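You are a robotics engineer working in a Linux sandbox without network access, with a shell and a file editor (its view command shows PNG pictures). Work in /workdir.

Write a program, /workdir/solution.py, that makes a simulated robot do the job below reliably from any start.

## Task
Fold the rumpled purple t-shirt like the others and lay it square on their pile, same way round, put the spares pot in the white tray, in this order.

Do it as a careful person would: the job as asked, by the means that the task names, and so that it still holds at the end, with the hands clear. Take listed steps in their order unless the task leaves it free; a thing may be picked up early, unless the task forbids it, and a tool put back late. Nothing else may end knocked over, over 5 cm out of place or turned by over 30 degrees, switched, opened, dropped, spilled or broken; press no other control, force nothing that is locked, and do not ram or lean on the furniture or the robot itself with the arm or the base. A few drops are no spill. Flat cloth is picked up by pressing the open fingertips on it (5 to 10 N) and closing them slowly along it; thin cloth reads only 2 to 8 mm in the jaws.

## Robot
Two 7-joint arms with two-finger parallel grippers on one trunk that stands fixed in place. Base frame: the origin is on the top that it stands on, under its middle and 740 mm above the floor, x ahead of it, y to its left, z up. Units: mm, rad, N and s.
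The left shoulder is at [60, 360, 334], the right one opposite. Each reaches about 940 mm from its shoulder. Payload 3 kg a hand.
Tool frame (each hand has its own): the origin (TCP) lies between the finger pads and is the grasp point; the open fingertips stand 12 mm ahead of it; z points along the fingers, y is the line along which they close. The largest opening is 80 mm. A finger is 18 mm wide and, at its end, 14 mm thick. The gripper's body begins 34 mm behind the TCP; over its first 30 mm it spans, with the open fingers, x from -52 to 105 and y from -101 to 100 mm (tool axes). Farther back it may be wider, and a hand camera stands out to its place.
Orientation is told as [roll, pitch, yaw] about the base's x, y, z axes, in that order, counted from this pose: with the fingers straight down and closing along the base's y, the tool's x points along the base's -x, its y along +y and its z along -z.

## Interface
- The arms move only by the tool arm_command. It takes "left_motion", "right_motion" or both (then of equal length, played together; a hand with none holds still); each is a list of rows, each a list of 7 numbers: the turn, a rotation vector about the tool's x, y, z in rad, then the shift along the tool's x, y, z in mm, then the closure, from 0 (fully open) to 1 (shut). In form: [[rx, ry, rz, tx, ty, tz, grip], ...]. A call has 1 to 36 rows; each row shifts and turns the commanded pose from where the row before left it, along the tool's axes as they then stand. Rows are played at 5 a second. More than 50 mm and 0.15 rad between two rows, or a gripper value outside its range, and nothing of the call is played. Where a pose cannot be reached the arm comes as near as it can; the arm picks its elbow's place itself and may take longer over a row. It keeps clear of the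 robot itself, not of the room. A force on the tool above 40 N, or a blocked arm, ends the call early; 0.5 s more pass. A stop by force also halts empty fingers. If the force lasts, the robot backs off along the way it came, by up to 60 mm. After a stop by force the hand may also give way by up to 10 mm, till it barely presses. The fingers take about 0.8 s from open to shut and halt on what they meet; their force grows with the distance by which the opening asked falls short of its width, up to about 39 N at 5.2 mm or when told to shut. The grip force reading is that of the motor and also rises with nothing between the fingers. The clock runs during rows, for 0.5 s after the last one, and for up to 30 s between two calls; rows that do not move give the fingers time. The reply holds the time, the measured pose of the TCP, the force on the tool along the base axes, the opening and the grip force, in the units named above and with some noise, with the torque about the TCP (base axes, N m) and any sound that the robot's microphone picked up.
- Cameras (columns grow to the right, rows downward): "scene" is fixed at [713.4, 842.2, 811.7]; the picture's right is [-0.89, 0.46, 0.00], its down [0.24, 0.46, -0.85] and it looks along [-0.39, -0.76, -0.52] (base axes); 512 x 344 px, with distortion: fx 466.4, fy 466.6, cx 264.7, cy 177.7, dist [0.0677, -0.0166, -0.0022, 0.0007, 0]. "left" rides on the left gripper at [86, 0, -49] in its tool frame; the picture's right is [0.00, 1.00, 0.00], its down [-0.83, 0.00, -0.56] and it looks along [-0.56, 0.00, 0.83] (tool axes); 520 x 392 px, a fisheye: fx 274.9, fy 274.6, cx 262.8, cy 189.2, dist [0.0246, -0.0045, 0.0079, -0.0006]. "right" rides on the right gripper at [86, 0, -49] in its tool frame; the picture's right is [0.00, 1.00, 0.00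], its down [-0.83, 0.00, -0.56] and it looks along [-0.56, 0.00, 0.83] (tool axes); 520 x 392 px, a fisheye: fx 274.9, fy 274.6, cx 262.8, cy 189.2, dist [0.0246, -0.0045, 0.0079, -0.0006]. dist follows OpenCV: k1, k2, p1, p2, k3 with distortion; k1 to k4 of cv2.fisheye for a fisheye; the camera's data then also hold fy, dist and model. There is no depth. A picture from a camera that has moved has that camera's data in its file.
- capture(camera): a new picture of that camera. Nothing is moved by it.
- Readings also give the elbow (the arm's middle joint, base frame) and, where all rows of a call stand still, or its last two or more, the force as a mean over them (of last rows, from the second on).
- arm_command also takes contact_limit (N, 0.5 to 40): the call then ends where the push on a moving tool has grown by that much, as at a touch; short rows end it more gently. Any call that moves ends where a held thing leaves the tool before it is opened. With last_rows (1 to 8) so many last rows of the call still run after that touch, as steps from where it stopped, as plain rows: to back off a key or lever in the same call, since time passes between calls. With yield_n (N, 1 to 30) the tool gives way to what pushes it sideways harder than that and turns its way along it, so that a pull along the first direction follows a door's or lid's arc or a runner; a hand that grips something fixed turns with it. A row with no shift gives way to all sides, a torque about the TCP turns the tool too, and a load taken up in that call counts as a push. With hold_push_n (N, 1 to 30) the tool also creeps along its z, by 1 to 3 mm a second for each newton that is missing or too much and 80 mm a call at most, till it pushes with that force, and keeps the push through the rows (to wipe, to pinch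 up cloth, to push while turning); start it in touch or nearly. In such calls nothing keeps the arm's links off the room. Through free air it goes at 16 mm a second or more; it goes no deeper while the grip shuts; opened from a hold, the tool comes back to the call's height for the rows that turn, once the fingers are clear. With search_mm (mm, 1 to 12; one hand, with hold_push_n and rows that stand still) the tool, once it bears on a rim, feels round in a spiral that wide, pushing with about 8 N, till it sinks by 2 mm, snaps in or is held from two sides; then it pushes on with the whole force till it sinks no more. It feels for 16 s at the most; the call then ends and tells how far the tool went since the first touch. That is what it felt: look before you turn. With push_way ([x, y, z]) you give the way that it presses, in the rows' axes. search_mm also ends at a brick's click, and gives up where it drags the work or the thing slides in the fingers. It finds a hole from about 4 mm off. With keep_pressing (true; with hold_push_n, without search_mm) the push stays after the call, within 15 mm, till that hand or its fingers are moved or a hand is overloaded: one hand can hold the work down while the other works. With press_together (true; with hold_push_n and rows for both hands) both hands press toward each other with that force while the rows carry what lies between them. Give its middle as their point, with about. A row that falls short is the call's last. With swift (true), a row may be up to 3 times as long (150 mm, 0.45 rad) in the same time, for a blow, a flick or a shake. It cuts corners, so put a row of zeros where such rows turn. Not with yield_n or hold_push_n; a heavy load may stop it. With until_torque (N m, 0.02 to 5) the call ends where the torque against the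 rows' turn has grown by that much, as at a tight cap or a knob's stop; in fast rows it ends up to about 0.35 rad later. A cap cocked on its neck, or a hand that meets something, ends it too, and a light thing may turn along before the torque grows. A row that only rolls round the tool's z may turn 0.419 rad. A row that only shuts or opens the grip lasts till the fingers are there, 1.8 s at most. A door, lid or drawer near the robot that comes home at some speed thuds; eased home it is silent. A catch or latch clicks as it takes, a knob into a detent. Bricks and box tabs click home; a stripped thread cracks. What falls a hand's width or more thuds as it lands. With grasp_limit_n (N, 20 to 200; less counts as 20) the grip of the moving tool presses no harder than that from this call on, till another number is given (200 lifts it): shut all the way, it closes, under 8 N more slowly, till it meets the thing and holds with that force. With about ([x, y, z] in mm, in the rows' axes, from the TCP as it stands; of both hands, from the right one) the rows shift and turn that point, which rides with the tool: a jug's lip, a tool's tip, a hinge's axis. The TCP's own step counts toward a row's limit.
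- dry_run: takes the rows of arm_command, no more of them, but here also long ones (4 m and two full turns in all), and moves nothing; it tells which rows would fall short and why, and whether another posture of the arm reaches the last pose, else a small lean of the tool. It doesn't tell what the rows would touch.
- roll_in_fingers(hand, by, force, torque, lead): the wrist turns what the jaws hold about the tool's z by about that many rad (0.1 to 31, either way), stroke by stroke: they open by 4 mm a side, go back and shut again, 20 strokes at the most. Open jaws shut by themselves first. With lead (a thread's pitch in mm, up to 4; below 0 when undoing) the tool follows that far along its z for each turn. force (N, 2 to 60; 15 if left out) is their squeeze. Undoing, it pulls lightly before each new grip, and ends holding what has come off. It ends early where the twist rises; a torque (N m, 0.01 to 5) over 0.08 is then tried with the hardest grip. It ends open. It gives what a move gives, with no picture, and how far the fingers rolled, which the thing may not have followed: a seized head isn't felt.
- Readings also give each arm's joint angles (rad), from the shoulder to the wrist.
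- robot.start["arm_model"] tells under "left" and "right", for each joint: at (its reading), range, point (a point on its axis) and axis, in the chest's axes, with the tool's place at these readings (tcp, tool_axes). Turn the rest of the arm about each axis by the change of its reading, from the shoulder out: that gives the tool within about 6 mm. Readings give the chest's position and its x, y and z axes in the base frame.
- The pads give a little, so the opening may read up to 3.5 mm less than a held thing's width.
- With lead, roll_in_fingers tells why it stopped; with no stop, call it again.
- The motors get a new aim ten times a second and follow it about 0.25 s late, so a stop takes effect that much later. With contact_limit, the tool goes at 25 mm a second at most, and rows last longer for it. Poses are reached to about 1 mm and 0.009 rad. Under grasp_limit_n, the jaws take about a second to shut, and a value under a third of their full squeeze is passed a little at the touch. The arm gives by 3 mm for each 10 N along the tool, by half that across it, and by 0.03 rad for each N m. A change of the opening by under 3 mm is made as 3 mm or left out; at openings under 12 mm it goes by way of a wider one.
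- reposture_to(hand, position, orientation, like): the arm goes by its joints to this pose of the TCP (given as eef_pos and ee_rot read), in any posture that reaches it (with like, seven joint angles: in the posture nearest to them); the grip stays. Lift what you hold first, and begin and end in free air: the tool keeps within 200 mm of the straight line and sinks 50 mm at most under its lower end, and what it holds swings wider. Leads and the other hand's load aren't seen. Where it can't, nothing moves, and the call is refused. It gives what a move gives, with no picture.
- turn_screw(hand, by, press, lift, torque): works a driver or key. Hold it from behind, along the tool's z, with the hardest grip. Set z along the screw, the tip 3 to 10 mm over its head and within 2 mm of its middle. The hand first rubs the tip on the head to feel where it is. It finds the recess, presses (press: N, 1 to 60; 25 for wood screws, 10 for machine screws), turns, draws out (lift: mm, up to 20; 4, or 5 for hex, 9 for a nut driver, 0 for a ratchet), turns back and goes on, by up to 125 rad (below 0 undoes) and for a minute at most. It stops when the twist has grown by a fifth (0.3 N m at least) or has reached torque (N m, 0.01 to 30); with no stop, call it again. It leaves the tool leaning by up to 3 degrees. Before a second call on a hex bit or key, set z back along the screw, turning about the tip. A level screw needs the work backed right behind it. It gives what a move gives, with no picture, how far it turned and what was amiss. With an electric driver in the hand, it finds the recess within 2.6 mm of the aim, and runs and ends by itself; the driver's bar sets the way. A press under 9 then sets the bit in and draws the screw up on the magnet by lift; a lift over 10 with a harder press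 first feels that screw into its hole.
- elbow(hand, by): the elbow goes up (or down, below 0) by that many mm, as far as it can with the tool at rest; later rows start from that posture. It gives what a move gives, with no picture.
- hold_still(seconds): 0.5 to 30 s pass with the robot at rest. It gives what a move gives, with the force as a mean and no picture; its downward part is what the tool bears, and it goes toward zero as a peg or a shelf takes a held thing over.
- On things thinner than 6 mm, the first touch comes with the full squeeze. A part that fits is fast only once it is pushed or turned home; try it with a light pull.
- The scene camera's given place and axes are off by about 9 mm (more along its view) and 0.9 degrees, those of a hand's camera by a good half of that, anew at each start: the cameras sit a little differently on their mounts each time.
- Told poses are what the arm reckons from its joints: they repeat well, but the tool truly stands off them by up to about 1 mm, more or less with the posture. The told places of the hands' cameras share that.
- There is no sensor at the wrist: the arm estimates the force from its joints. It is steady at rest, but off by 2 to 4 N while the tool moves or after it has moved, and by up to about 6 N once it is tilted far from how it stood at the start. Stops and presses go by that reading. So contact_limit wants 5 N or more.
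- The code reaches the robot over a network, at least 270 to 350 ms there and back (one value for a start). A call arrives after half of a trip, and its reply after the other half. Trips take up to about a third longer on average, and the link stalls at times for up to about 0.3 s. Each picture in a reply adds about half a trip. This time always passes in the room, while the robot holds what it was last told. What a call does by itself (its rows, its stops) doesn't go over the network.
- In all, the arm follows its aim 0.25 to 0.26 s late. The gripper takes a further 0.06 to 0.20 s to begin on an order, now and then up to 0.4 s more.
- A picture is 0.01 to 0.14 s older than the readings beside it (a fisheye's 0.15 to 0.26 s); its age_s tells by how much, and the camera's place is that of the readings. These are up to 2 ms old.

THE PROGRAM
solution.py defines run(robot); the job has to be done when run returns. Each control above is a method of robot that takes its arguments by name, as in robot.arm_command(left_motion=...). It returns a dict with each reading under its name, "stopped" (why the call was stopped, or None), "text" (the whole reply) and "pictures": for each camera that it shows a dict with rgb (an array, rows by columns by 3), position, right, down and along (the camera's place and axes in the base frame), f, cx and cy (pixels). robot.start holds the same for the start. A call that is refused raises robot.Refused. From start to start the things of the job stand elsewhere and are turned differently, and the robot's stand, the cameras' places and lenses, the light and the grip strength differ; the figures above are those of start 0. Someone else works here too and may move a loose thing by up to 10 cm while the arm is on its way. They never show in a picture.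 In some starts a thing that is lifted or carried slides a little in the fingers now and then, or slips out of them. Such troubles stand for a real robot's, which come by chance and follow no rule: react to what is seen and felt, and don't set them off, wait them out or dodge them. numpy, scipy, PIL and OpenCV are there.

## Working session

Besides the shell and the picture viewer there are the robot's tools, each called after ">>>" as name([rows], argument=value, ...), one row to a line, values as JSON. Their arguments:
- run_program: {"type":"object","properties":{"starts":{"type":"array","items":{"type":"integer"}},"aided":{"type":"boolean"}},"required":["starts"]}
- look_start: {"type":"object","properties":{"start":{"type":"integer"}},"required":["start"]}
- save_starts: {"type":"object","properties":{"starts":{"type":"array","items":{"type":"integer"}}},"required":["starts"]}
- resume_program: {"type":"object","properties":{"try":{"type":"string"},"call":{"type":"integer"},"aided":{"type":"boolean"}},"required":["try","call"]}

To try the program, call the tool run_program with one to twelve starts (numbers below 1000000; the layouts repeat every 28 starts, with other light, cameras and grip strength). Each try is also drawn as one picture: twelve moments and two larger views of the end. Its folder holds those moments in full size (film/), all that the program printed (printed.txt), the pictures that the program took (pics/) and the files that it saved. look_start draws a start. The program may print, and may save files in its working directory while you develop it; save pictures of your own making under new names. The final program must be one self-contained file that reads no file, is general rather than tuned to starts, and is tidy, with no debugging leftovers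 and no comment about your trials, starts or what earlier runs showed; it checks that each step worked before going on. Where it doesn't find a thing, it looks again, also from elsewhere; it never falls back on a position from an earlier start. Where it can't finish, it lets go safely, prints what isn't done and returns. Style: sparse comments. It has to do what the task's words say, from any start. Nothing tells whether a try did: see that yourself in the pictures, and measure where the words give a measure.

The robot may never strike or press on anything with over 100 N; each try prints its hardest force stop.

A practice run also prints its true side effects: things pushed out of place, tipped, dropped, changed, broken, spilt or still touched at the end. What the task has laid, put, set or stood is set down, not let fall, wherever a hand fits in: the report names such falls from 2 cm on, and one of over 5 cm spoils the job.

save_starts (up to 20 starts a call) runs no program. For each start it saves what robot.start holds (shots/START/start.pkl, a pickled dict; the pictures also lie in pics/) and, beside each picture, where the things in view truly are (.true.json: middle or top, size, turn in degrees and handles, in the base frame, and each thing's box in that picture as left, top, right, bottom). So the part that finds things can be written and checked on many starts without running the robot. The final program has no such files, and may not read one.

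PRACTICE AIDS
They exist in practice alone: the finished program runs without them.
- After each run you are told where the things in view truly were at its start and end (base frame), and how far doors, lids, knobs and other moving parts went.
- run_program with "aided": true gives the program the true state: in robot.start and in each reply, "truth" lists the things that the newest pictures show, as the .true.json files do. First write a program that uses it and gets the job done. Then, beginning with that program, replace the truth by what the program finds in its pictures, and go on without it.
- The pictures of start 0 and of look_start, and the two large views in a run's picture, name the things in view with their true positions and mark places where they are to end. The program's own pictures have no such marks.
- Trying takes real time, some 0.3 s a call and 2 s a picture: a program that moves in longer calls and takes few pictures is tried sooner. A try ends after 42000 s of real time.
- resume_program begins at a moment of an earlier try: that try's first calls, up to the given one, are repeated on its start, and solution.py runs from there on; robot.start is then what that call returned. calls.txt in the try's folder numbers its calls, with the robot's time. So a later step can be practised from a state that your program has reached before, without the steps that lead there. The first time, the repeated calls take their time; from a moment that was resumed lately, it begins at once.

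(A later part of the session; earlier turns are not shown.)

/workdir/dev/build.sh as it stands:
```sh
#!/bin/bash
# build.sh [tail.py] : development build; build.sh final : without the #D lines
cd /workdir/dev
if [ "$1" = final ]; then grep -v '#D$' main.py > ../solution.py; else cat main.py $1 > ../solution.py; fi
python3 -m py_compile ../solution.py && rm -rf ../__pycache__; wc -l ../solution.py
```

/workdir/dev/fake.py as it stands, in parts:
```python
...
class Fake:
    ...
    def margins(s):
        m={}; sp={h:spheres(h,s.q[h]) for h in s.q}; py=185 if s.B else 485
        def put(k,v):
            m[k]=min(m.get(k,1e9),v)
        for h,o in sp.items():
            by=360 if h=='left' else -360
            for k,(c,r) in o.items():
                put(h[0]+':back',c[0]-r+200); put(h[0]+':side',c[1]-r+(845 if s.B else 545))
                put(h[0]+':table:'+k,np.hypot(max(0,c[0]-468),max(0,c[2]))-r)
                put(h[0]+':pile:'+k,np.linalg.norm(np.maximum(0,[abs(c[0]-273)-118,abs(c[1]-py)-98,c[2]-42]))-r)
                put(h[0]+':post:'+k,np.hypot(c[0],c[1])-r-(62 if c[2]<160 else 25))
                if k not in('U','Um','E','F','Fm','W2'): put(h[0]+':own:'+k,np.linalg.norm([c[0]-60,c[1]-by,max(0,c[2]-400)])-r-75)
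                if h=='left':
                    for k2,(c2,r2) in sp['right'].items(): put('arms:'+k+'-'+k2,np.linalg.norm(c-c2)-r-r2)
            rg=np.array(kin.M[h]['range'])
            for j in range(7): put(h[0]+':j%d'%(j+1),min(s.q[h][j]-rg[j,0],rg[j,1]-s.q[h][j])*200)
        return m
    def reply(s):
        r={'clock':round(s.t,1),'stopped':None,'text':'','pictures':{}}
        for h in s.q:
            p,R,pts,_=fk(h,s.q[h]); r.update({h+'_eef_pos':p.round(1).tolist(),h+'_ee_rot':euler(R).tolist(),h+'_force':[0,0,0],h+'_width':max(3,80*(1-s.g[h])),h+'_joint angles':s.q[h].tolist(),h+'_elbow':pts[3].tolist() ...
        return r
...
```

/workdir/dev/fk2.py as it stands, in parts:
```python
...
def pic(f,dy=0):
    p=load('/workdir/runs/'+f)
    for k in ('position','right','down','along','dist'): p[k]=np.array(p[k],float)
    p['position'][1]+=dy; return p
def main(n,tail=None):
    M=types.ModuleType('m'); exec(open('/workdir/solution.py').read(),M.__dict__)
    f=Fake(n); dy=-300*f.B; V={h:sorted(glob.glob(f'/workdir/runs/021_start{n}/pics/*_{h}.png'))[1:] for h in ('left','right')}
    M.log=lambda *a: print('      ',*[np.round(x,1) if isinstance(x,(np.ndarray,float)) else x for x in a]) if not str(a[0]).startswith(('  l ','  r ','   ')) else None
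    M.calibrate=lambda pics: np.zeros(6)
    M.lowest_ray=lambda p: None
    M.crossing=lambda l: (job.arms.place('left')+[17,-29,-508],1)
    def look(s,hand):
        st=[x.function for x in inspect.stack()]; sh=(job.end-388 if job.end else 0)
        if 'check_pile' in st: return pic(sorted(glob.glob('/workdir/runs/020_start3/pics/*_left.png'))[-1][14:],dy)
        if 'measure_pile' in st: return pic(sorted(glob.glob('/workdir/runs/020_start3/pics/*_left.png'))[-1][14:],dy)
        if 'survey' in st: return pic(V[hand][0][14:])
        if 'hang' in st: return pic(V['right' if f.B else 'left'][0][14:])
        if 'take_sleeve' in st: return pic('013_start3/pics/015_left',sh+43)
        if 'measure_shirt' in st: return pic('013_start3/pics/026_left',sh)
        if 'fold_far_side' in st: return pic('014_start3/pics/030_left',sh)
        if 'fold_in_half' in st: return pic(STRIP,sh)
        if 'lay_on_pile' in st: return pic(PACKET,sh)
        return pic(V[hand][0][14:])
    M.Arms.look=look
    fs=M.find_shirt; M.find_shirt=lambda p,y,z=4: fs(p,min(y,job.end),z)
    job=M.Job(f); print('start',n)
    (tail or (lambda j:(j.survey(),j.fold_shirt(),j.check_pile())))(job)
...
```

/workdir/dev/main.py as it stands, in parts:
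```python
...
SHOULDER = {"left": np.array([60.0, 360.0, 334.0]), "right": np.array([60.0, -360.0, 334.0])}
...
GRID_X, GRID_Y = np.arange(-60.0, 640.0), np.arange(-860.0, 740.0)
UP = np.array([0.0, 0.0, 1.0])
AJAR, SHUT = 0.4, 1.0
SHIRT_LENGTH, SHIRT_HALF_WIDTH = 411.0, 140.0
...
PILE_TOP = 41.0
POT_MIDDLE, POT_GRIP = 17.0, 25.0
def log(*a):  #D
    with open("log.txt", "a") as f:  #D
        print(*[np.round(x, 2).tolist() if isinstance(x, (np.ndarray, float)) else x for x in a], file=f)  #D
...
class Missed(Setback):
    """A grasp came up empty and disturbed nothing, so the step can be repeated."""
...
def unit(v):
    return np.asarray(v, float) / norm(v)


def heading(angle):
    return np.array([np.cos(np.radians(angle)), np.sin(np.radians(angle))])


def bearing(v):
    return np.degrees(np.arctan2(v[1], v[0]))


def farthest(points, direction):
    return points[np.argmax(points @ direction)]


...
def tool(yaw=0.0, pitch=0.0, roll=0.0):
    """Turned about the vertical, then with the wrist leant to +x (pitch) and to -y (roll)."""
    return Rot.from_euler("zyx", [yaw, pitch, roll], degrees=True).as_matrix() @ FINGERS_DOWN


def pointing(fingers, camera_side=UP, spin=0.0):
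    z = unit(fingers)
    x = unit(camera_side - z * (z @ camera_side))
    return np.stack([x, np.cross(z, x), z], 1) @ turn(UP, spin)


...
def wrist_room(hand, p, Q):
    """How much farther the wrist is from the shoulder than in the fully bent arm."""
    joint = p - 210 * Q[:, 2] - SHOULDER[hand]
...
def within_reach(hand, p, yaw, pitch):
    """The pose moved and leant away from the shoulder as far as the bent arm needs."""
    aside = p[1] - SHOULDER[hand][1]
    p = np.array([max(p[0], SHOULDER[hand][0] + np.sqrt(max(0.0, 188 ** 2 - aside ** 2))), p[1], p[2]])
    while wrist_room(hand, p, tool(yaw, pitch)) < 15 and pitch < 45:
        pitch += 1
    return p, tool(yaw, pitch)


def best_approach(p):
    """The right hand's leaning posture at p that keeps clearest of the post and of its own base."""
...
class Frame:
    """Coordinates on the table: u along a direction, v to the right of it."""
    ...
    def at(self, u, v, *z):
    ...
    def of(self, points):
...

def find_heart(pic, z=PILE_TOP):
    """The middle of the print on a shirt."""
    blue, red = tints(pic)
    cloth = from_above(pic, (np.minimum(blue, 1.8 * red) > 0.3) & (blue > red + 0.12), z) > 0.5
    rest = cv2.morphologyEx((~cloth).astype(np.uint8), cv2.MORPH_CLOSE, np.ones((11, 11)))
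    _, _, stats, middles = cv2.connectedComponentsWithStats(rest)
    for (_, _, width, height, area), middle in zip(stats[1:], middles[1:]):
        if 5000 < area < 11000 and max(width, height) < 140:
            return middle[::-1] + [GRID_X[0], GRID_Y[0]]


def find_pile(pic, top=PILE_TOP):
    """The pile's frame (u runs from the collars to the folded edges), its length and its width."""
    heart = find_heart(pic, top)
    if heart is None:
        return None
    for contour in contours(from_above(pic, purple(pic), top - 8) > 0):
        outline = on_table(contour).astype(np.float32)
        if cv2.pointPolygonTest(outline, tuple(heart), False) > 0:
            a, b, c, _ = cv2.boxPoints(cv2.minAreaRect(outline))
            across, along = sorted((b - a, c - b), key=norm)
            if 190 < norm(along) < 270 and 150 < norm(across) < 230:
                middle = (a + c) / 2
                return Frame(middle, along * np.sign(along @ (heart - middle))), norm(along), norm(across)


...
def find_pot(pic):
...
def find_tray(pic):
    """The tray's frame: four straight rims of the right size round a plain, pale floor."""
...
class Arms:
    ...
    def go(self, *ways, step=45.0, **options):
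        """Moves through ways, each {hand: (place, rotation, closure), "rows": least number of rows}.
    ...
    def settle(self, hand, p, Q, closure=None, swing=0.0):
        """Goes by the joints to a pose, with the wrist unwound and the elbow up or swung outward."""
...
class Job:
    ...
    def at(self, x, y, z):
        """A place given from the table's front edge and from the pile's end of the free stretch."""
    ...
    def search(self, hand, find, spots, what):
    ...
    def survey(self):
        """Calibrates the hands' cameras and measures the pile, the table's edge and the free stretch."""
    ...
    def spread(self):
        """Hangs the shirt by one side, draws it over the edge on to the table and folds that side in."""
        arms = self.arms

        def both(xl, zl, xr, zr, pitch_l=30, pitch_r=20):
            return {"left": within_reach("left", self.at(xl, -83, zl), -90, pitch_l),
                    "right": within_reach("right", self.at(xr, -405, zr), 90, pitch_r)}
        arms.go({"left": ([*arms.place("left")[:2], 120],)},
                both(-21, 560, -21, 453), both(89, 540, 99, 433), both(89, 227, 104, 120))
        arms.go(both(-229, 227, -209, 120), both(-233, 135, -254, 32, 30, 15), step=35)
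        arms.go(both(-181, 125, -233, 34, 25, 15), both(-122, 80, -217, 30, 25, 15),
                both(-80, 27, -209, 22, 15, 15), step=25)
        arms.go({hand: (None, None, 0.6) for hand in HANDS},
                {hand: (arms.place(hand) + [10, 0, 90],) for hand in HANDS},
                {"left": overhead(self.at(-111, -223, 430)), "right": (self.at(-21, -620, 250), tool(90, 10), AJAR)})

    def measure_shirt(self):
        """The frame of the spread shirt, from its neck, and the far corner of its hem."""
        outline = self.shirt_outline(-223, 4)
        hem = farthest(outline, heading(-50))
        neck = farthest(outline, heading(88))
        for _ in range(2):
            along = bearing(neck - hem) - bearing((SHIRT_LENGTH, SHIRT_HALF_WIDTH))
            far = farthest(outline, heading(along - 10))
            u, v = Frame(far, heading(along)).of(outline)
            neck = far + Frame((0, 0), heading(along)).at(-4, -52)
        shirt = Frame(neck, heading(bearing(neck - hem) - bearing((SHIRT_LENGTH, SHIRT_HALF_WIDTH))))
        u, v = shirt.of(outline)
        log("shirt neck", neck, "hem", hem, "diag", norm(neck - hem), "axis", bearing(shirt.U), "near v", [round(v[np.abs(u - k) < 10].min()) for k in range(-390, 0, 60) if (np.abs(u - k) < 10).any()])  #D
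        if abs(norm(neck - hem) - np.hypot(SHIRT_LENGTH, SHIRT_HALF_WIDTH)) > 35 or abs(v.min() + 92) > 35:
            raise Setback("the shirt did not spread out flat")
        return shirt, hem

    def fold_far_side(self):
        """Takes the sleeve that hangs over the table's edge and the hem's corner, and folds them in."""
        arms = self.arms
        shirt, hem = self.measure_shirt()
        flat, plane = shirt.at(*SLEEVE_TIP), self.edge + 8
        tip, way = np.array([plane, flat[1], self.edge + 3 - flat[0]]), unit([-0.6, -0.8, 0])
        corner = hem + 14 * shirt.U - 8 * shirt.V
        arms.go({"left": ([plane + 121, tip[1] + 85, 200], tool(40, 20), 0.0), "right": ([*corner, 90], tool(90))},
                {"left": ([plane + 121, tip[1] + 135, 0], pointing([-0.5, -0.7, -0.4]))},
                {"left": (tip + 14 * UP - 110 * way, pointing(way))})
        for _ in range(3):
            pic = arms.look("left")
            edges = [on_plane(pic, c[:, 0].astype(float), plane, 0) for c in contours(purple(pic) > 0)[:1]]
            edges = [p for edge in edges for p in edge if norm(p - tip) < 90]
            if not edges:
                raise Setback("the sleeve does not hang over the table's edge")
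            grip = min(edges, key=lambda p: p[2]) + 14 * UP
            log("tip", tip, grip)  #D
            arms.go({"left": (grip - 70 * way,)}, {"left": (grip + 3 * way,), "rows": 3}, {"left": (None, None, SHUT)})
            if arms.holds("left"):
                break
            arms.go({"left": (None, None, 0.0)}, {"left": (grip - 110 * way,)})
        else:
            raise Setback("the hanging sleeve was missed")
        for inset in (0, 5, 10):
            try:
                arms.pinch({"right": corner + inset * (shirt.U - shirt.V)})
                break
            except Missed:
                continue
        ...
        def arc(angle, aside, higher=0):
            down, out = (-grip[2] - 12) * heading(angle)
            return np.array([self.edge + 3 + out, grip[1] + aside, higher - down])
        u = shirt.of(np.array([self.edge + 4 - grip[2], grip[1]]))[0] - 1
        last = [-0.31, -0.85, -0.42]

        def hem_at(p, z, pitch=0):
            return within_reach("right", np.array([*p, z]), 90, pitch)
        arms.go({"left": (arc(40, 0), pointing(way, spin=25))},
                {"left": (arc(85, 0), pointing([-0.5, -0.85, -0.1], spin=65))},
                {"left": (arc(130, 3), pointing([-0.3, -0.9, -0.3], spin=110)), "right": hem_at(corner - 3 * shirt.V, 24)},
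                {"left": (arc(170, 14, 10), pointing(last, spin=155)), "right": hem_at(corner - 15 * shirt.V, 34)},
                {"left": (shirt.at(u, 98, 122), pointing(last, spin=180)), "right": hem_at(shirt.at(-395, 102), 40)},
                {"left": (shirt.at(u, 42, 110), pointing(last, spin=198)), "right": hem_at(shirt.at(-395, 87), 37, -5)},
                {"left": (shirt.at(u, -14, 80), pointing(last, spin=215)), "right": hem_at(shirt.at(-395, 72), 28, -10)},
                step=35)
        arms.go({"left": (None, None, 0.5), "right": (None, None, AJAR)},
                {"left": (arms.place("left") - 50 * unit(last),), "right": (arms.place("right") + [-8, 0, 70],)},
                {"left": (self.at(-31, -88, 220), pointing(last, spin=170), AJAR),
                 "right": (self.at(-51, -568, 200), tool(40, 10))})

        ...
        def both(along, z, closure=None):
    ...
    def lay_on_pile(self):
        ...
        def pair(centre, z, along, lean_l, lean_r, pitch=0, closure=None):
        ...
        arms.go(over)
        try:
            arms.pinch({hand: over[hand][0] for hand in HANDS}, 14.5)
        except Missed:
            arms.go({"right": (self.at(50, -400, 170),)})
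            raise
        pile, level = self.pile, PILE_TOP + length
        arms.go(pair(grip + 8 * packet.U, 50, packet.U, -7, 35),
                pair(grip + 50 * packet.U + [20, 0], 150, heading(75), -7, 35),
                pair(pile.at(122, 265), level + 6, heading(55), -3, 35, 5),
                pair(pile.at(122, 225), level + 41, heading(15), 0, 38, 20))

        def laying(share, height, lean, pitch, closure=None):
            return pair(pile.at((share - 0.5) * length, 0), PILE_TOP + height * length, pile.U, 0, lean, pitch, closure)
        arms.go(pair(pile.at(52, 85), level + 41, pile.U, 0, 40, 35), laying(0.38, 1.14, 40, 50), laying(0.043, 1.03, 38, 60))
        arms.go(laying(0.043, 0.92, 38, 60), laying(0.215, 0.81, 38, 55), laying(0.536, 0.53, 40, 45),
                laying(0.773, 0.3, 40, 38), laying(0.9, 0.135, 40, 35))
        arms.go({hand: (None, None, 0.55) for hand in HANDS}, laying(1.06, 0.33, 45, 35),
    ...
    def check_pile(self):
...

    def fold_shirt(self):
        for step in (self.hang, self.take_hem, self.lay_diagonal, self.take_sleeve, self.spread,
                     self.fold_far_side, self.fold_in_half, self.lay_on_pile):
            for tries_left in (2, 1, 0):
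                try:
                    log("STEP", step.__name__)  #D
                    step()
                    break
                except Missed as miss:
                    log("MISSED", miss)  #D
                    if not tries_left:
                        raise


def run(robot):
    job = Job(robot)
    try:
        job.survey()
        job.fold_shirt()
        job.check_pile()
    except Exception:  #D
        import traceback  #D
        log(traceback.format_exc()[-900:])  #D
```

View /tmp/a.png

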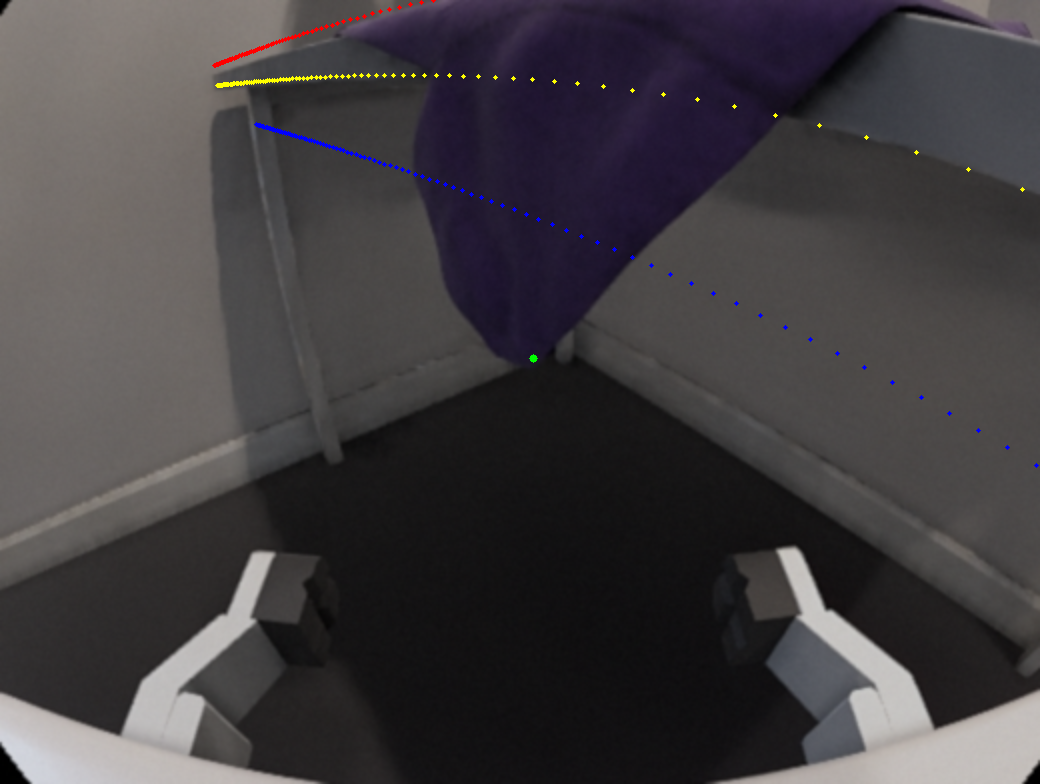

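```bash
cd /workdir/dev; python3 - <<'E'
s=open('main.py').read()
def rep(a,b,n=1):
    global s
    assert s.count(a)>=1,a
    s=s.replace(a,b) if n==0 else s.replace(a,b,n)
rep('''def find_heart(pic, z=PILE_TOP):
    """The middle of the print on a shirt."""
''','''def find_print(pic, z):
    """The points of the heart that is printed on a shirt's front."""
''')
rep('''    _, _, stats, middles = cv2.connectedComponentsWithStats(rest)
    for (_, _, width, height, area), middle in zip(stats[1:], middles[1:]):
        if 5000 < area < 11000 and max(width, height) < 140:
            return middle[::-1] + [GRID_X[0], GRID_Y[0]]
''','''    _, labels, stats, _ = cv2.connectedComponentsWithStats(rest)
    for label, (_, _, width, height, area) in enumerate(stats):
        if label and 5000 < area < 11000 and max(width, height) < 140:
            return np.argwhere(labels == label) + [GRID_X[0], GRID_Y[0]]


def find_heart(pic):
    heart = find_print(pic, PILE_TOP)
    return None if heart is None else heart.mean(0)
''')
rep('''    heart = find_heart(pic, top)
    if heart is None:
        return None
''','''    heart = find_print(pic, top)
    if heart is None:
        return None
''')
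rep("tuple(heart), False)","tuple(heart.mean(0)), False)")
rep('''                middle = (a + c) / 2
                return Frame(middle, along * np.sign(along @ (heart - middle))), norm(along), norm(across)
''','''                to_tip = np.mean(((heart - heart.mean(0)) @ along) ** 3)
                log("   skew", float(to_tip / np.std(heart @ along) ** 3))  #D
                return Frame((a + c) / 2, along * np.sign(to_tip)), norm(along), norm(across)
''')
rep('''        neck = farthest(outline, heading(88))
        for _ in range(2):
            along = bearing(neck - hem) - bearing((SHIRT_LENGTH, SHIRT_HALF_WIDTH))
            far = farthest(outline, heading(along - 10))
            u, v = Frame(far, heading(along)).of(outline)
            neck = far + Frame((0, 0), heading(along)).at(-4, -52)
        shirt = Frame(neck, heading(bearing(neck - hem) - bearing((SHIRT_LENGTH, SHIRT_HALF_WIDTH))))
''','''        along = 85.0
        for _ in range(3):
            neck = Frame(farthest(outline, heading(along - 12)), heading(along)).at(-4, -52)
            along = bearing(neck - hem) - bearing((SHIRT_LENGTH, SHIRT_HALF_WIDTH))
        shirt = Frame(neck, heading(along))
''')
rep('''                {"left": ([plane + 121, tip[1] + 135, 0], pointing([-0.5, -0.7, -0.4]))},
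                {"left": (tip + 14 * UP - 110 * way, pointing(way))})
        for _ in range(3):
            pic''','''                {"left": ([plane + 121, tip[1] + 60, 0], pointing([-0.5, -0.7, -0.4]))})
        for _ in range(3):
            arms.go({"left": (tip + [85, -20, 14], pointing(way))})
            pic''')
rep('''            arms.go({"left": (grip - 70 * way,)}, {"left": (grip + 3 * way,), "rows": 3}, {"left": (None, None, SHUT)})''',
'''            arms.go({"left": (grip - 90 * way,)}, {"left": (grip + 3 * way,), "rows": 4}, {"left": (None, None, SHUT)})''')
rep('"right": (self.at(-51, -568, 200), tool(40, 10))})','"right": (self.at(-51, -640, 220), tool(40, 10))})')
i=s.index('    def fold_shirt(self):')
s=s[:i]+'''    def fold_shirt(self):
        for step in (self.hang, self.take_hem, self.lay_diagonal, self.take_sleeve, self.spread,
                     self.fold_far_side, self.fold_in_half, self.lay_on_pile):
            for tries_left in (2, 1, 0):
                try:
                    log("STEP", step.__name__)  #D
                    step()
                    break
                except Missed as miss:
                    log("MISSED", miss)  #D
                    if not tries_left:
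                        raise

    def look_for(self, find, what, near=None):
        spots = [self.at(x, y, z) for x, y, z in ((-111, -640, 420), (-171, -520, 480), (-171, -780, 480), (-91, -760, 380))]
        return self.search("right", find, spots, what)

    def take_pot(self, pot):
        arms = self.arms
        for _ in range(4):
            grip = np.array([*pot, POT_GRIP])
            Q = best_approach(grip)
            arms.settle("right", grip - 110 * Q[:, 2] + 15 * UP, Q, 0.0)
            seen = find_pot(arms.look("right"))
            log("pot", pot, seen, bearing(-Q[:2, 2]))  #D
            if seen is None:
                raise Missed("the pot is not where it was")
            moved, pot = norm(seen - pot), seen
            if moved < 15:
                break
        grip = np.array([*pot, POT_GRIP])
        arms.go({"right": (grip - 55 * Q[:, 2],)})
        seen = find_pot(arms.look("right"))
        log("pot close", seen)  #D
        if seen is None or norm(seen - pot) > 12:
            raise Missed("the pot is not where it was")
        grip = np.array([*seen, POT_GRIP])
        if arms.go({"right": (grip,), "rows": 4}, contact_limit=10):
            raise Missed("something is in the way of the pot")
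        arms.go({"right": (None, None, SHUT)}, {"rows": 2}, grasp_limit_n=20)
        if not 28 < arms.width("right") < 42:
            raise Missed("the pot was missed")

    def carry_pot(self, goal):
        """Takes the pot low over the table, round the right arm's base, to a place."""
        start, Q0, _ = self.arms.aim["right"]
        base, Q1 = SHOULDER["right"], best_approach(goal)
        (r0, a0), (r1, a1) = ((norm((p - base)[:2]), bearing(p - base)) for p in (start, goal))
        twist, ways = Rot.from_matrix(Q0.T @ Q1).as_rotvec(), []
        for t in np.linspace(0, 1, 7):
            radius = max(r0 + t * (r1 - r0), min(235, r0 + 400 * t, r1 + 400 * (1 - t)))
            place = base[:2] + radius * heading(a0 + t * (a1 - a0))
            ways.append({"right": ([*place, goal[2]], Q0 @ Rot.from_rotvec(t * twist).as_matrix())})
        self.arms.go(*ways, step=25)

    def place_pot(self, tray):
        arms, carrying = self.arms, POT_GRIP + 34
        self.carry_pot(np.array([*tray.origin, carrying]))
        log("tray again", find_tray(arms.look("right")))  #D
        p, Q, _ = arms.aim["right"]
        arms.go({"right": ([*p[:2], POT_GRIP + 2],), "rows": 6}, contact_limit=6)
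        log("placed at", arms.reply["right_eef_pos"])  #D
        arms.go({"right": (None, None, 0.3)}, {"rows": 2})
        arms.go({"right": (arms.place("right") - 20 * Q[:, 2] + 25 * UP,), "rows": 3}, {"right": (p - 90 * Q[:, 2] + 60 * UP,)})

    def stow_pot(self):
        for _ in range(4):
            try:
                tray, pot = self.look_for(find_tray, "the tray"), self.look_for(find_pot, "the pot")
                u, v = tray.of(pot)
                log("STEP pot", pot, tray.origin, u, v)  #D
                if abs(u) < 46 and abs(v) < 32:
                    return
                self.take_pot(pot)
                self.place_pot(tray)
            except Setback as setback:
                log("SETBACK", setback)  #D
                p, Q, _ = self.arms.aim["right"]
                self.arms.go({"right": (None, None, 0.0)}, {"right": (p - 110 * Q[:, 2] + 30 * UP,)})


def run(robot):
    job = Job(robot)
    try:
        job.survey()
        job.fold_shirt()
        job.check_pile()
        job.stow_pot()
    except Exception:  #D
        import traceback  #D
        log(traceback.format_exc()[-900:])  #D
'''
open('main.py','w').write(s)
f=open('fake.py').read()
f=f.replace("np.hypot(max(0,c[0]-468),max(0,c[2]))-r","np.hypot(max(0,c[0]-471),max(0,c[2],-30-c[2]))-r")
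open('fake.py','w').write(f)
f=open('fk2.py').read()
f=f.replace("if 'fold_far_side' in st: return pic('014_start3/pics/030_left',sh)","if 'fold_far_side' in st: return pic('014_start3/pics/030_left',sh+22)").replace("startswith(('  l ','  r ','   '))","startswith(('  l ','  r ','   c','   t','   p'))")
open('fk2.py','w').write(f)
E
./build.sh; python3 fk2.py 0 | sed -n '/fold_far_side/,$p'; python3 fk2.py 14
```

```text
872 ../solution.py
       STEP fold_far_side
26 settle l [404, 154, 341] q [ 0.4 -0.1 -0.   2.1  0.2  1.7  0.4]   
       shirt neck [367.2 358.6] hem [430. -78.] diag 441.1 axis 79.4 near v [-85, -86, -83, -80, -81, -91, -90]
27 t=83 l [600, 296, 0] r [425, -63, 90] 
28 t=85 l [564, 216, -100] 
       tip [ 479.   235.8 -114.3] [ 479.   227.6 -114.5]
29 t=87 l [477, 225, -114] 
30 t=90 r [425, -63, 12] 
31 t=97 l [337, 274, 80] r [365, -43, 28] l:pile:h0=7
32 t=100 l [440, 289, 220] r [420, -263, 220] l:pile:h0=7
       STEP fold_in_half
33 settle l [404, 154, 341] q [ 0.4 -0.1 -0.   2.1  0.2  1.7  0.4]   
       strip [312.7  -3.2] 80.7 hem -44.6 -59.9 top 368.4 sides [(-83, 85), (-86, 86), (-86, 87), (-85, 92), (-87, 93), (-97, 96), (-95, 94)]
34 settle l [497, -79, 170] q [ 0.7  0.6  0.   1.5  0.2  1.4 -2.7]   
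35 t=109 r [242, -37, 130] r:j4=24
36 t=110 l [369, -58, 70] r [242, -37, 70] r:j7=8
37 t=112 l [369, -58, 14] r [242, -37, 14] l:table:cam=-1 r:j7=4
38 t=116 l [426, 295, 48] r [300, 315, 48] r:j7=21
39 t=117 l [429, 309, 120] r [302, 329, 120] 
40 t=121 l [539, 309, 200] r [450, -103, 220] 
       STEP lay_on_pile
41 settle r [521, -23, 170] q [ 0.5  0.5  0.   1.7  0.4  1.4 -2.6]   
42 settle l [354, 495, 311] q [-0.3 -0.3  0.   2.4 -0.2  1.6 -0.3]   
43 t=128 l [354, 495, 311] 
          skew 0.3
44 settle l [404, 217, 341] q [ 0.3 -0.2 -0.   2.2  0.2  1.7  0.3]   
       packet [353.6 235.2] fold -105.0 -109.6 length 228.4 sides [(-91, 89), (-92, 90), (-94, 92), (-100, 93), (-103, 94), (-96, 92)]
45 t=133 l [268, 152, 90] l:j4=12
46 t=135 l [268, 152, 90] r [407, 129, 90] l:j4=12
47 t=137 l [268, 152, 15] r [407, 129, 14] l:j4=14
48 t=141 l [375, 329, 310] r [412, 193, 310] l:back=-7 l:j4=6
49 t=143 l [175, 562, 276] r [171, 421, 276] 
50 t=146 l [370, 557, 72] r [367, 416, 72] 
51 t=149 l [440, 520, 220] r [422, 201, 220] 
52 settle r [404, -263, 331] q [ 0.2 -0.2 -0.   2.3  0.1  1.7  0.2]   
53 t=153 r [404, -263, 331] 
54 settle l [386, 488, 321] q [-0.3 -0.2  0.   2.3 -0.2  1.6 -0.2]   
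55 t=157 l [386, 488, 321] 
          skew 0.3
       final [280. 490.] [1. 0.] 236.0 202.0 from [277.3 489.3]
start 14
1 t=4 l [404, 200, 377] r [404, -300, 387] 
2 t=10 l [400, 27, 300] r [400, -568, 300] 
3 t=13 l [440, 157, 300] r [440, -608, 300] 
4 t=16 l [384, 177, 311] r [404, -563, 331] 
5 settle l [384, 177, 311] q [ 0.4 -0.2 -0.   2.3  0.2  1.6  0.3]   
          skew 0.3
       survey edge 473.0 pile [277.3 189.3] [ 1. -0.] side 92.3 end 77.3 pot [ 149.7 -633.5] mount {'left': [0.0, 0.0, 0.0, 0.0, 0.0, 0.0], 'right': [0.0, 0.0, 0.0, 0.0, 0.0, 0.0]}
       STEP hang
6 settle r [562, -628, 280] q [-0.6  0.5  0.   1.5  0.2  1.7 -2.3]   
7 t=23 r [562, -628, 280] 
8 settle l [416, -183, 341] q [0.8 0.6 0.  1.2 0.4 1.7 0.8]   
9 t=29 l [317, -353, 170] 
       cuff [ 316.7 -366.6] [0. 1.] [ 316.7 -366.6]
10 t=31 l [317, -353, 90] 
11 t=33 l [317, -353, 12] 
12 t=37 l [392, -100, 660] 
       STEP take_hem
13 t=40 r [539, -203, 190] 
14 t=42 r [392, -230, 204] 
       lowest [ 409. -129.  152.] 1
15 t=45 r [409, -129, 168] 
       STEP lay_diagonal
16 t=49 l [432, 101, 456] r [432, -368, 330] 
17 t=52 l [232, -148, 130] r [248, -368, 80] r:j4=10
18 t=54 l [292, -148, 230] r:j4=10
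       STEP take_sleeve
19 t=57 l [416, -178, 331] r:j4=10
       sleeve [ 428.6 -154.7] [-1.   0.2]
20 t=61 l [412, -151, 100] r:j4=10
21 t=63 l [412, -151, 12] r:j4=10
       STEP spread
22 t=69 l [562, -6, 227] r [577, -328, 120] l:reach=-32 r:j4=10
23 t=72 l [240, -6, 135] r [245, -328, 32] r:j4=8
24 t=75 l [393, -6, 27] r [264, -328, 22] r:j4=9
25 t=79 l [406, -146, 341] r [452, -543, 250] r:j4=5
       STEP fold_far_side
26 settle l [406, -146, 341] q [0.8 0.5 0.  1.4 0.4 1.7 0.8]   
       shirt neck [367.2  58.6] hem [ 430. -378.] diag 441.1 axis 79.4 near v [-85, -86, -83, -80, -81, -91, -90]
27 t=86 l [602, -4, 0] r [425, -363, 90] 
28 t=87 l [566, -84, -98] l:reach=-28
       tip [ 481.   -64.2 -112.3] [ 481.   -69.3 -112.3]
29 t=90 l [481, -69, -135] l:reach=-24 l:table:W2=2 l:j2=8
30 t=92 r [425, -363, 12] l:table:W2=2
31 t=100 l [338, -23, 80] r [365, -343, 28] l:pile:h0=5
32 t=103 l [442, -11, 220] r [422, -563, 220] l:pile:h0=5 r:j4=10
       STEP fold_in_half
33 settle l [406, -146, 341] q [0.8 0.5 0.  1.4 0.4 1.7 0.8]   
       strip [ 312.7 -303.2] 80.7 hem -44.6 -59.9 top 368.4 sides [(-83, 85), (-86, 86), (-86, 87), (-85, 92), (-87, 93), (-97, 96), (-95, 94)]
34 settle r [497, -379, 170] q [-0.9  0.3  0.9  2.2 -0.2  1.2 -2.9]   
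35 t=111 l [242, -337, 130] 
36 t=113 l [242, -337, 70] r [369, -358, 70] 
37 t=115 l [242, -337, 14] r [369, -358, 14] r:table:cam=-1
38 t=118 l [300, 15, 48] r [426, -5, 48] 
39 t=119 l [302, 29, 120] r [429, 9, 120] 
40 t=123 r [452, -403, 220] 
       STEP lay_on_pile
41 settle r [523, -323, 170] q [ 0.   0.3  0.   2.   0.1  1.4 -3. ]   
42 settle l [354, 195, 311] q [ 0.4 -0.3 -0.   2.4  0.2  1.6  0.3]   
43 t=130 l [354, 195, 311] 
          skew 0.3
44 settle l [406, -83, 341] q [0.7 0.3 0.  1.6 0.4 1.6 0.7]   
       packet [353.6 -64.8] fold -105.0 -109.6 length 228.4 sides [(-91, 89), (-92, 90), (-94, 92), (-100, 93), (-103, 94), (-96, 92)]
45 t=135 l [268, -148, 90] 
46 t=137 l [268, -148, 90] r [407, -171, 90] 
47 t=139 l [268, -148, 14] r [407, -171, 14] 
48 t=143 l [375, 29, 310] r [412, -107, 310] 
49 t=146 l [175, 262, 276] r [171, 121, 276] 
50 t=148 l [370, 257, 72] r [367, 116, 72] 
51 t=151 l [440, 220, 220] r [422, -99, 220] 
52 settle r [406, -563, 331] q [-0.4 -0.1  0.   2.2 -0.2  1.6 -0.4]   
53 t=155 r [406, -563, 331] 
54 settle l [386, 188, 321] q [ 0.4 -0.2 -0.   2.3  0.2  1.6  0.3]   
55 t=159 l [386, 188, 321] 
          skew 0.3
       final [280. 190.] [1. 0.] 236.0 202.0 from [277.3 189.3]
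```

```bash
cd /workdir/dev; python3 - <<'E'
s=open('main.py').read()
def rep(a,b,n=1):
    global s
    assert s.count(a)>=1,a
    s=s.replace(a,b,n)
rep('''    """The pose moved and leant away from the shoulder as far as the bent arm needs."""''','''    """The pose, moved and leant as far as needed for the arm to be neither too bent nor too straight."""''')
rep('''        pitch += 1
''','''        pitch += 1
    while wrist_room(hand, p, tool(yaw, pitch)) > 470 and pitch > 0:
        pitch -= 1
''')
rep("both(89, 540, 99, 433)","both(80, 530, 90, 423)")
rep("(tip + [85, -20, 14], pointing(way))","(tip + [90, 10, 5], pointing([-0.35, -0.9, -0.25]))")
rep("shirt.at(u, -14, 80)","shirt.at(u, -14, 82)")
rep("pair(grip + 50 * packet.U + [20, 0], 150, heading(75), -7, 35)","pair(grip + 45 * packet.U + [35, 0], 150, heading(75), -5, 35)")
rep("pair(pile.at(122, 265), level + 6, heading(55), -3, 35, 5)","pair(pile.at(135, 265), level + 6, heading(55), -3, 35, 10)")
open('main.py','w').write(s)
E
./build.sh; for n in 0 21 14 4; do python3 fk2.py $n | grep -E "=.*=|Error|err|start" | grep -v "diag"; done
```

```text
874 ../solution.py
start 0
1 t=2 l [404, 200, 377] r [404, -300, 387] r:side=18
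17 t=50 l [230, 152, 130] r [220, -68, 80] l:back=13 l:j4=20
23 t=70 l [238, 294, 135] r [217, -28, 32] l:j4=7
24 t=72 l [391, 294, 27] r [262, -28, 22] l:j4=12
29 t=87 l [477, 225, -114] l:table:W=-3
30 t=89 r [425, -63, 12] l:table:W=-3
31 t=97 l [337, 274, 82] r [365, -43, 28] l:table:cam=7
35 t=108 r [242, -37, 130] r:j4=24
36 t=110 l [369, -58, 70] r [242, -37, 70] r:j7=8
37 t=112 l [369, -58, 14] r [242, -37, 14] l:table:cam=-1 r:j7=4
38 t=115 l [426, 295, 48] r [300, 315, 48] r:j7=21
45 t=133 l [268, 152, 90] l:j4=12
46 t=135 l [268, 152, 90] r [407, 129, 90] l:j4=12
47 t=137 l [268, 152, 15] r [407, 129, 14] l:j4=14
48 t=141 l [375, 329, 310] r [412, 193, 310] l:back=16 l:j4=8
start 21
17 t=49 l [233, 167, 130] r [223, -53, 80] l:back=14 l:j4=19
23 t=69 l [241, 309, 135] r [220, -13, 32] l:j4=8
24 t=72 l [394, 309, 27] r [265, -13, 22] l:j4=12
29 t=86 l [480, 245, -111] l:table:W=1
30 t=89 r [425, -48, 12] l:table:W=1
31 t=96 l [338, 293, 82] r [365, -28, 28] l:pile:h0=-0
32 t=99 l [443, 304, 220] r [423, -248, 220] l:pile:h0=-0
36 t=109 l [369, -43, 70] r [242, -22, 70] r:j7=10
37 t=112 l [369, -43, 14] r [242, -22, 14] l:table:cam=-1 r:j7=5
38 t=115 l [426, 310, 48] r [300, 330, 48] r:j7=22
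45 t=132 l [268, 167, 90] l:j4=6
46 t=134 l [268, 167, 90] r [407, 144, 90] l:j4=6
47 t=136 l [268, 167, 15] r [407, 144, 14] l:j4=8
48 t=140 l [375, 329, 310] r [412, 193, 310] l:back=9 l:j4=4
start 14
17 t=52 l [232, -148, 130] r [248, -368, 80] r:j4=10
18 t=54 l [292, -148, 230] r:j4=10
19 t=57 l [416, -178, 331] r:j4=10
20 t=61 l [412, -151, 100] r:j4=10
21 t=63 l [412, -151, 12] r:j4=10
22 t=69 l [562, -6, 227] r [577, -328, 120] r:j4=10
23 t=72 l [240, -6, 135] r [245, -328, 32] r:j4=8
24 t=75 l [393, -6, 27] r [264, -328, 22] r:j4=9
25 t=79 l [406, -146, 341] r [452, -543, 250] r:j4=5
29 t=89 l [479, -72, -112] l:table:W=-12
30 t=92 r [425, -363, 12] l:table:W=-12
31 t=100 l [338, -23, 82] r [365, -343, 28] l:table:W=5 l:pile:h0=7
32 t=102 l [442, -11, 220] r [422, -563, 220] l:pile:h0=7 r:j4=9
37 t=115 l [242, -337, 14] r [369, -358, 14] r:table:cam=-1
start 4
17 t=52 l [234, -146, 130] r [248, -366, 80] r:j4=10
18 t=53 l [294, -146, 230] r:j4=10
19 t=57 l [418, -176, 331] r:j4=10
20 t=60 l [412, -149, 100] r:j4=10
21 t=63 l [412, -149, 12] r:j4=10
22 t=68 l [564, -4, 227] r [579, -326, 120] r:j4=10
23 t=72 l [242, -4, 135] r [245, -326, 32] r:j4=7
24 t=74 l [395, -4, 27] r [266, -326, 22] r:j4=9
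25 t=78 l [408, -144, 341] r [454, -541, 250] r:j4=6
29 t=89 l [481, -67, -110] l:table:W=-9
30 t=91 r [425, -361, 12] l:table:W=-9
31 t=99 l [338, -18, 82] r [365, -341, 28] l:table:W=8 l:pile:h0=4
32 t=102 l [444, -9, 220] r [424, -561, 220] l:pile:h0=4 r:j4=9
37 t=114 l [242, -335, 14] r [369, -355, 14] r:table:cam=-1
```

```bash
cd /workdir/dev; python3 - <<'E'
s=open('main.py').read()
def rep(a,b,n=1):
    global s
    assert s.count(a)>=1,a
    s=s.replace(a,b,n)
rep("unit([-0.6, -0.8, 0])","unit([-0.7, -0.7, 0])")
rep('''{"left": (grip - 90 * way,)}, {"left": (grip + 3 * way,), "rows": 4}, {"left": (None, None, SHUT)})''','''{"left": (grip - 70 * way, pointing([-0.5, -0.85, -0.1]))},
                    {"left": (grip + 3 * way, pointing(way)), "rows": 4}, {"left": (None, None, SHUT)})''')
rep('''{"left": (grip - 110 * way,)})''','''{"left": (grip - 70 * way, pointing([-0.5, -0.85, -0.1]))})''')
rep("(arc(40, 0), pointing(way, spin=25))","(arc(40, 0), pointing([-0.6, -0.8, 0], spin=25))")
open('main.py','w').write(s)
E
./build.sh; for n in 0 14; do python3 fk2.py $n | sed -n '/fold_far_side/,/fold_in_half/p'; done
```

```text
875 ../solution.py
       STEP fold_far_side
26 settle l [404, 154, 341] q [ 0.4 -0.1 -0.   2.1  0.2  1.7  0.4]   
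       shirt neck [367.2 358.6] hem [430. -78.] diag 441.1 axis 79.4 near v [-85, -86, -83, -80, -81, -91, -90]
27 t=83 l [600, 296, 0] r [425, -63, 90] 
28 t=85 l [569, 246, -109] 
       tip [ 479.   235.8 -114.3] [ 479.   227.6 -114.5]
29 t=87 l [477, 226, -114] 
30 t=89 r [425, -63, 12] 
31 t=97 l [337, 274, 82] r [365, -43, 28] 
32 t=100 l [440, 289, 220] r [420, -263, 220] 
       STEP fold_in_half
       STEP fold_far_side
26 settle l [406, -146, 341] q [0.8 0.5 0.  1.4 0.4 1.7 0.8]   
       shirt neck [367.2  58.6] hem [ 430. -378.] diag 441.1 axis 79.4 near v [-85, -86, -83, -80, -81, -91, -90]
27 t=86 l [602, -4, 0] r [425, -363, 90] 
28 t=87 l [571, -54, -107] 
       tip [ 481.   -64.2 -112.3] [ 481.   -69.3 -112.3]
29 t=89 l [479, -71, -112] l:j2=22
30 t=92 r [425, -363, 12] l:j2=22
31 t=99 l [338, -23, 82] r [365, -343, 28] l:pile:h0=7
32 t=102 l [442, -11, 220] r [422, -563, 220] l:pile:h0=7 r:j4=9
       STEP fold_in_half
```

```bash
cd /workdir/dev; cat > tail_pot.py <<'E'


def run(robot):
    job = Job(robot)
    try:
        job.survey()
        job.stow_pot()
    except Exception:
        import traceback
        log(traceback.format_exc()[-900:])
E
./build.sh tail_pot.py
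```

```text
885 ../solution.py
```

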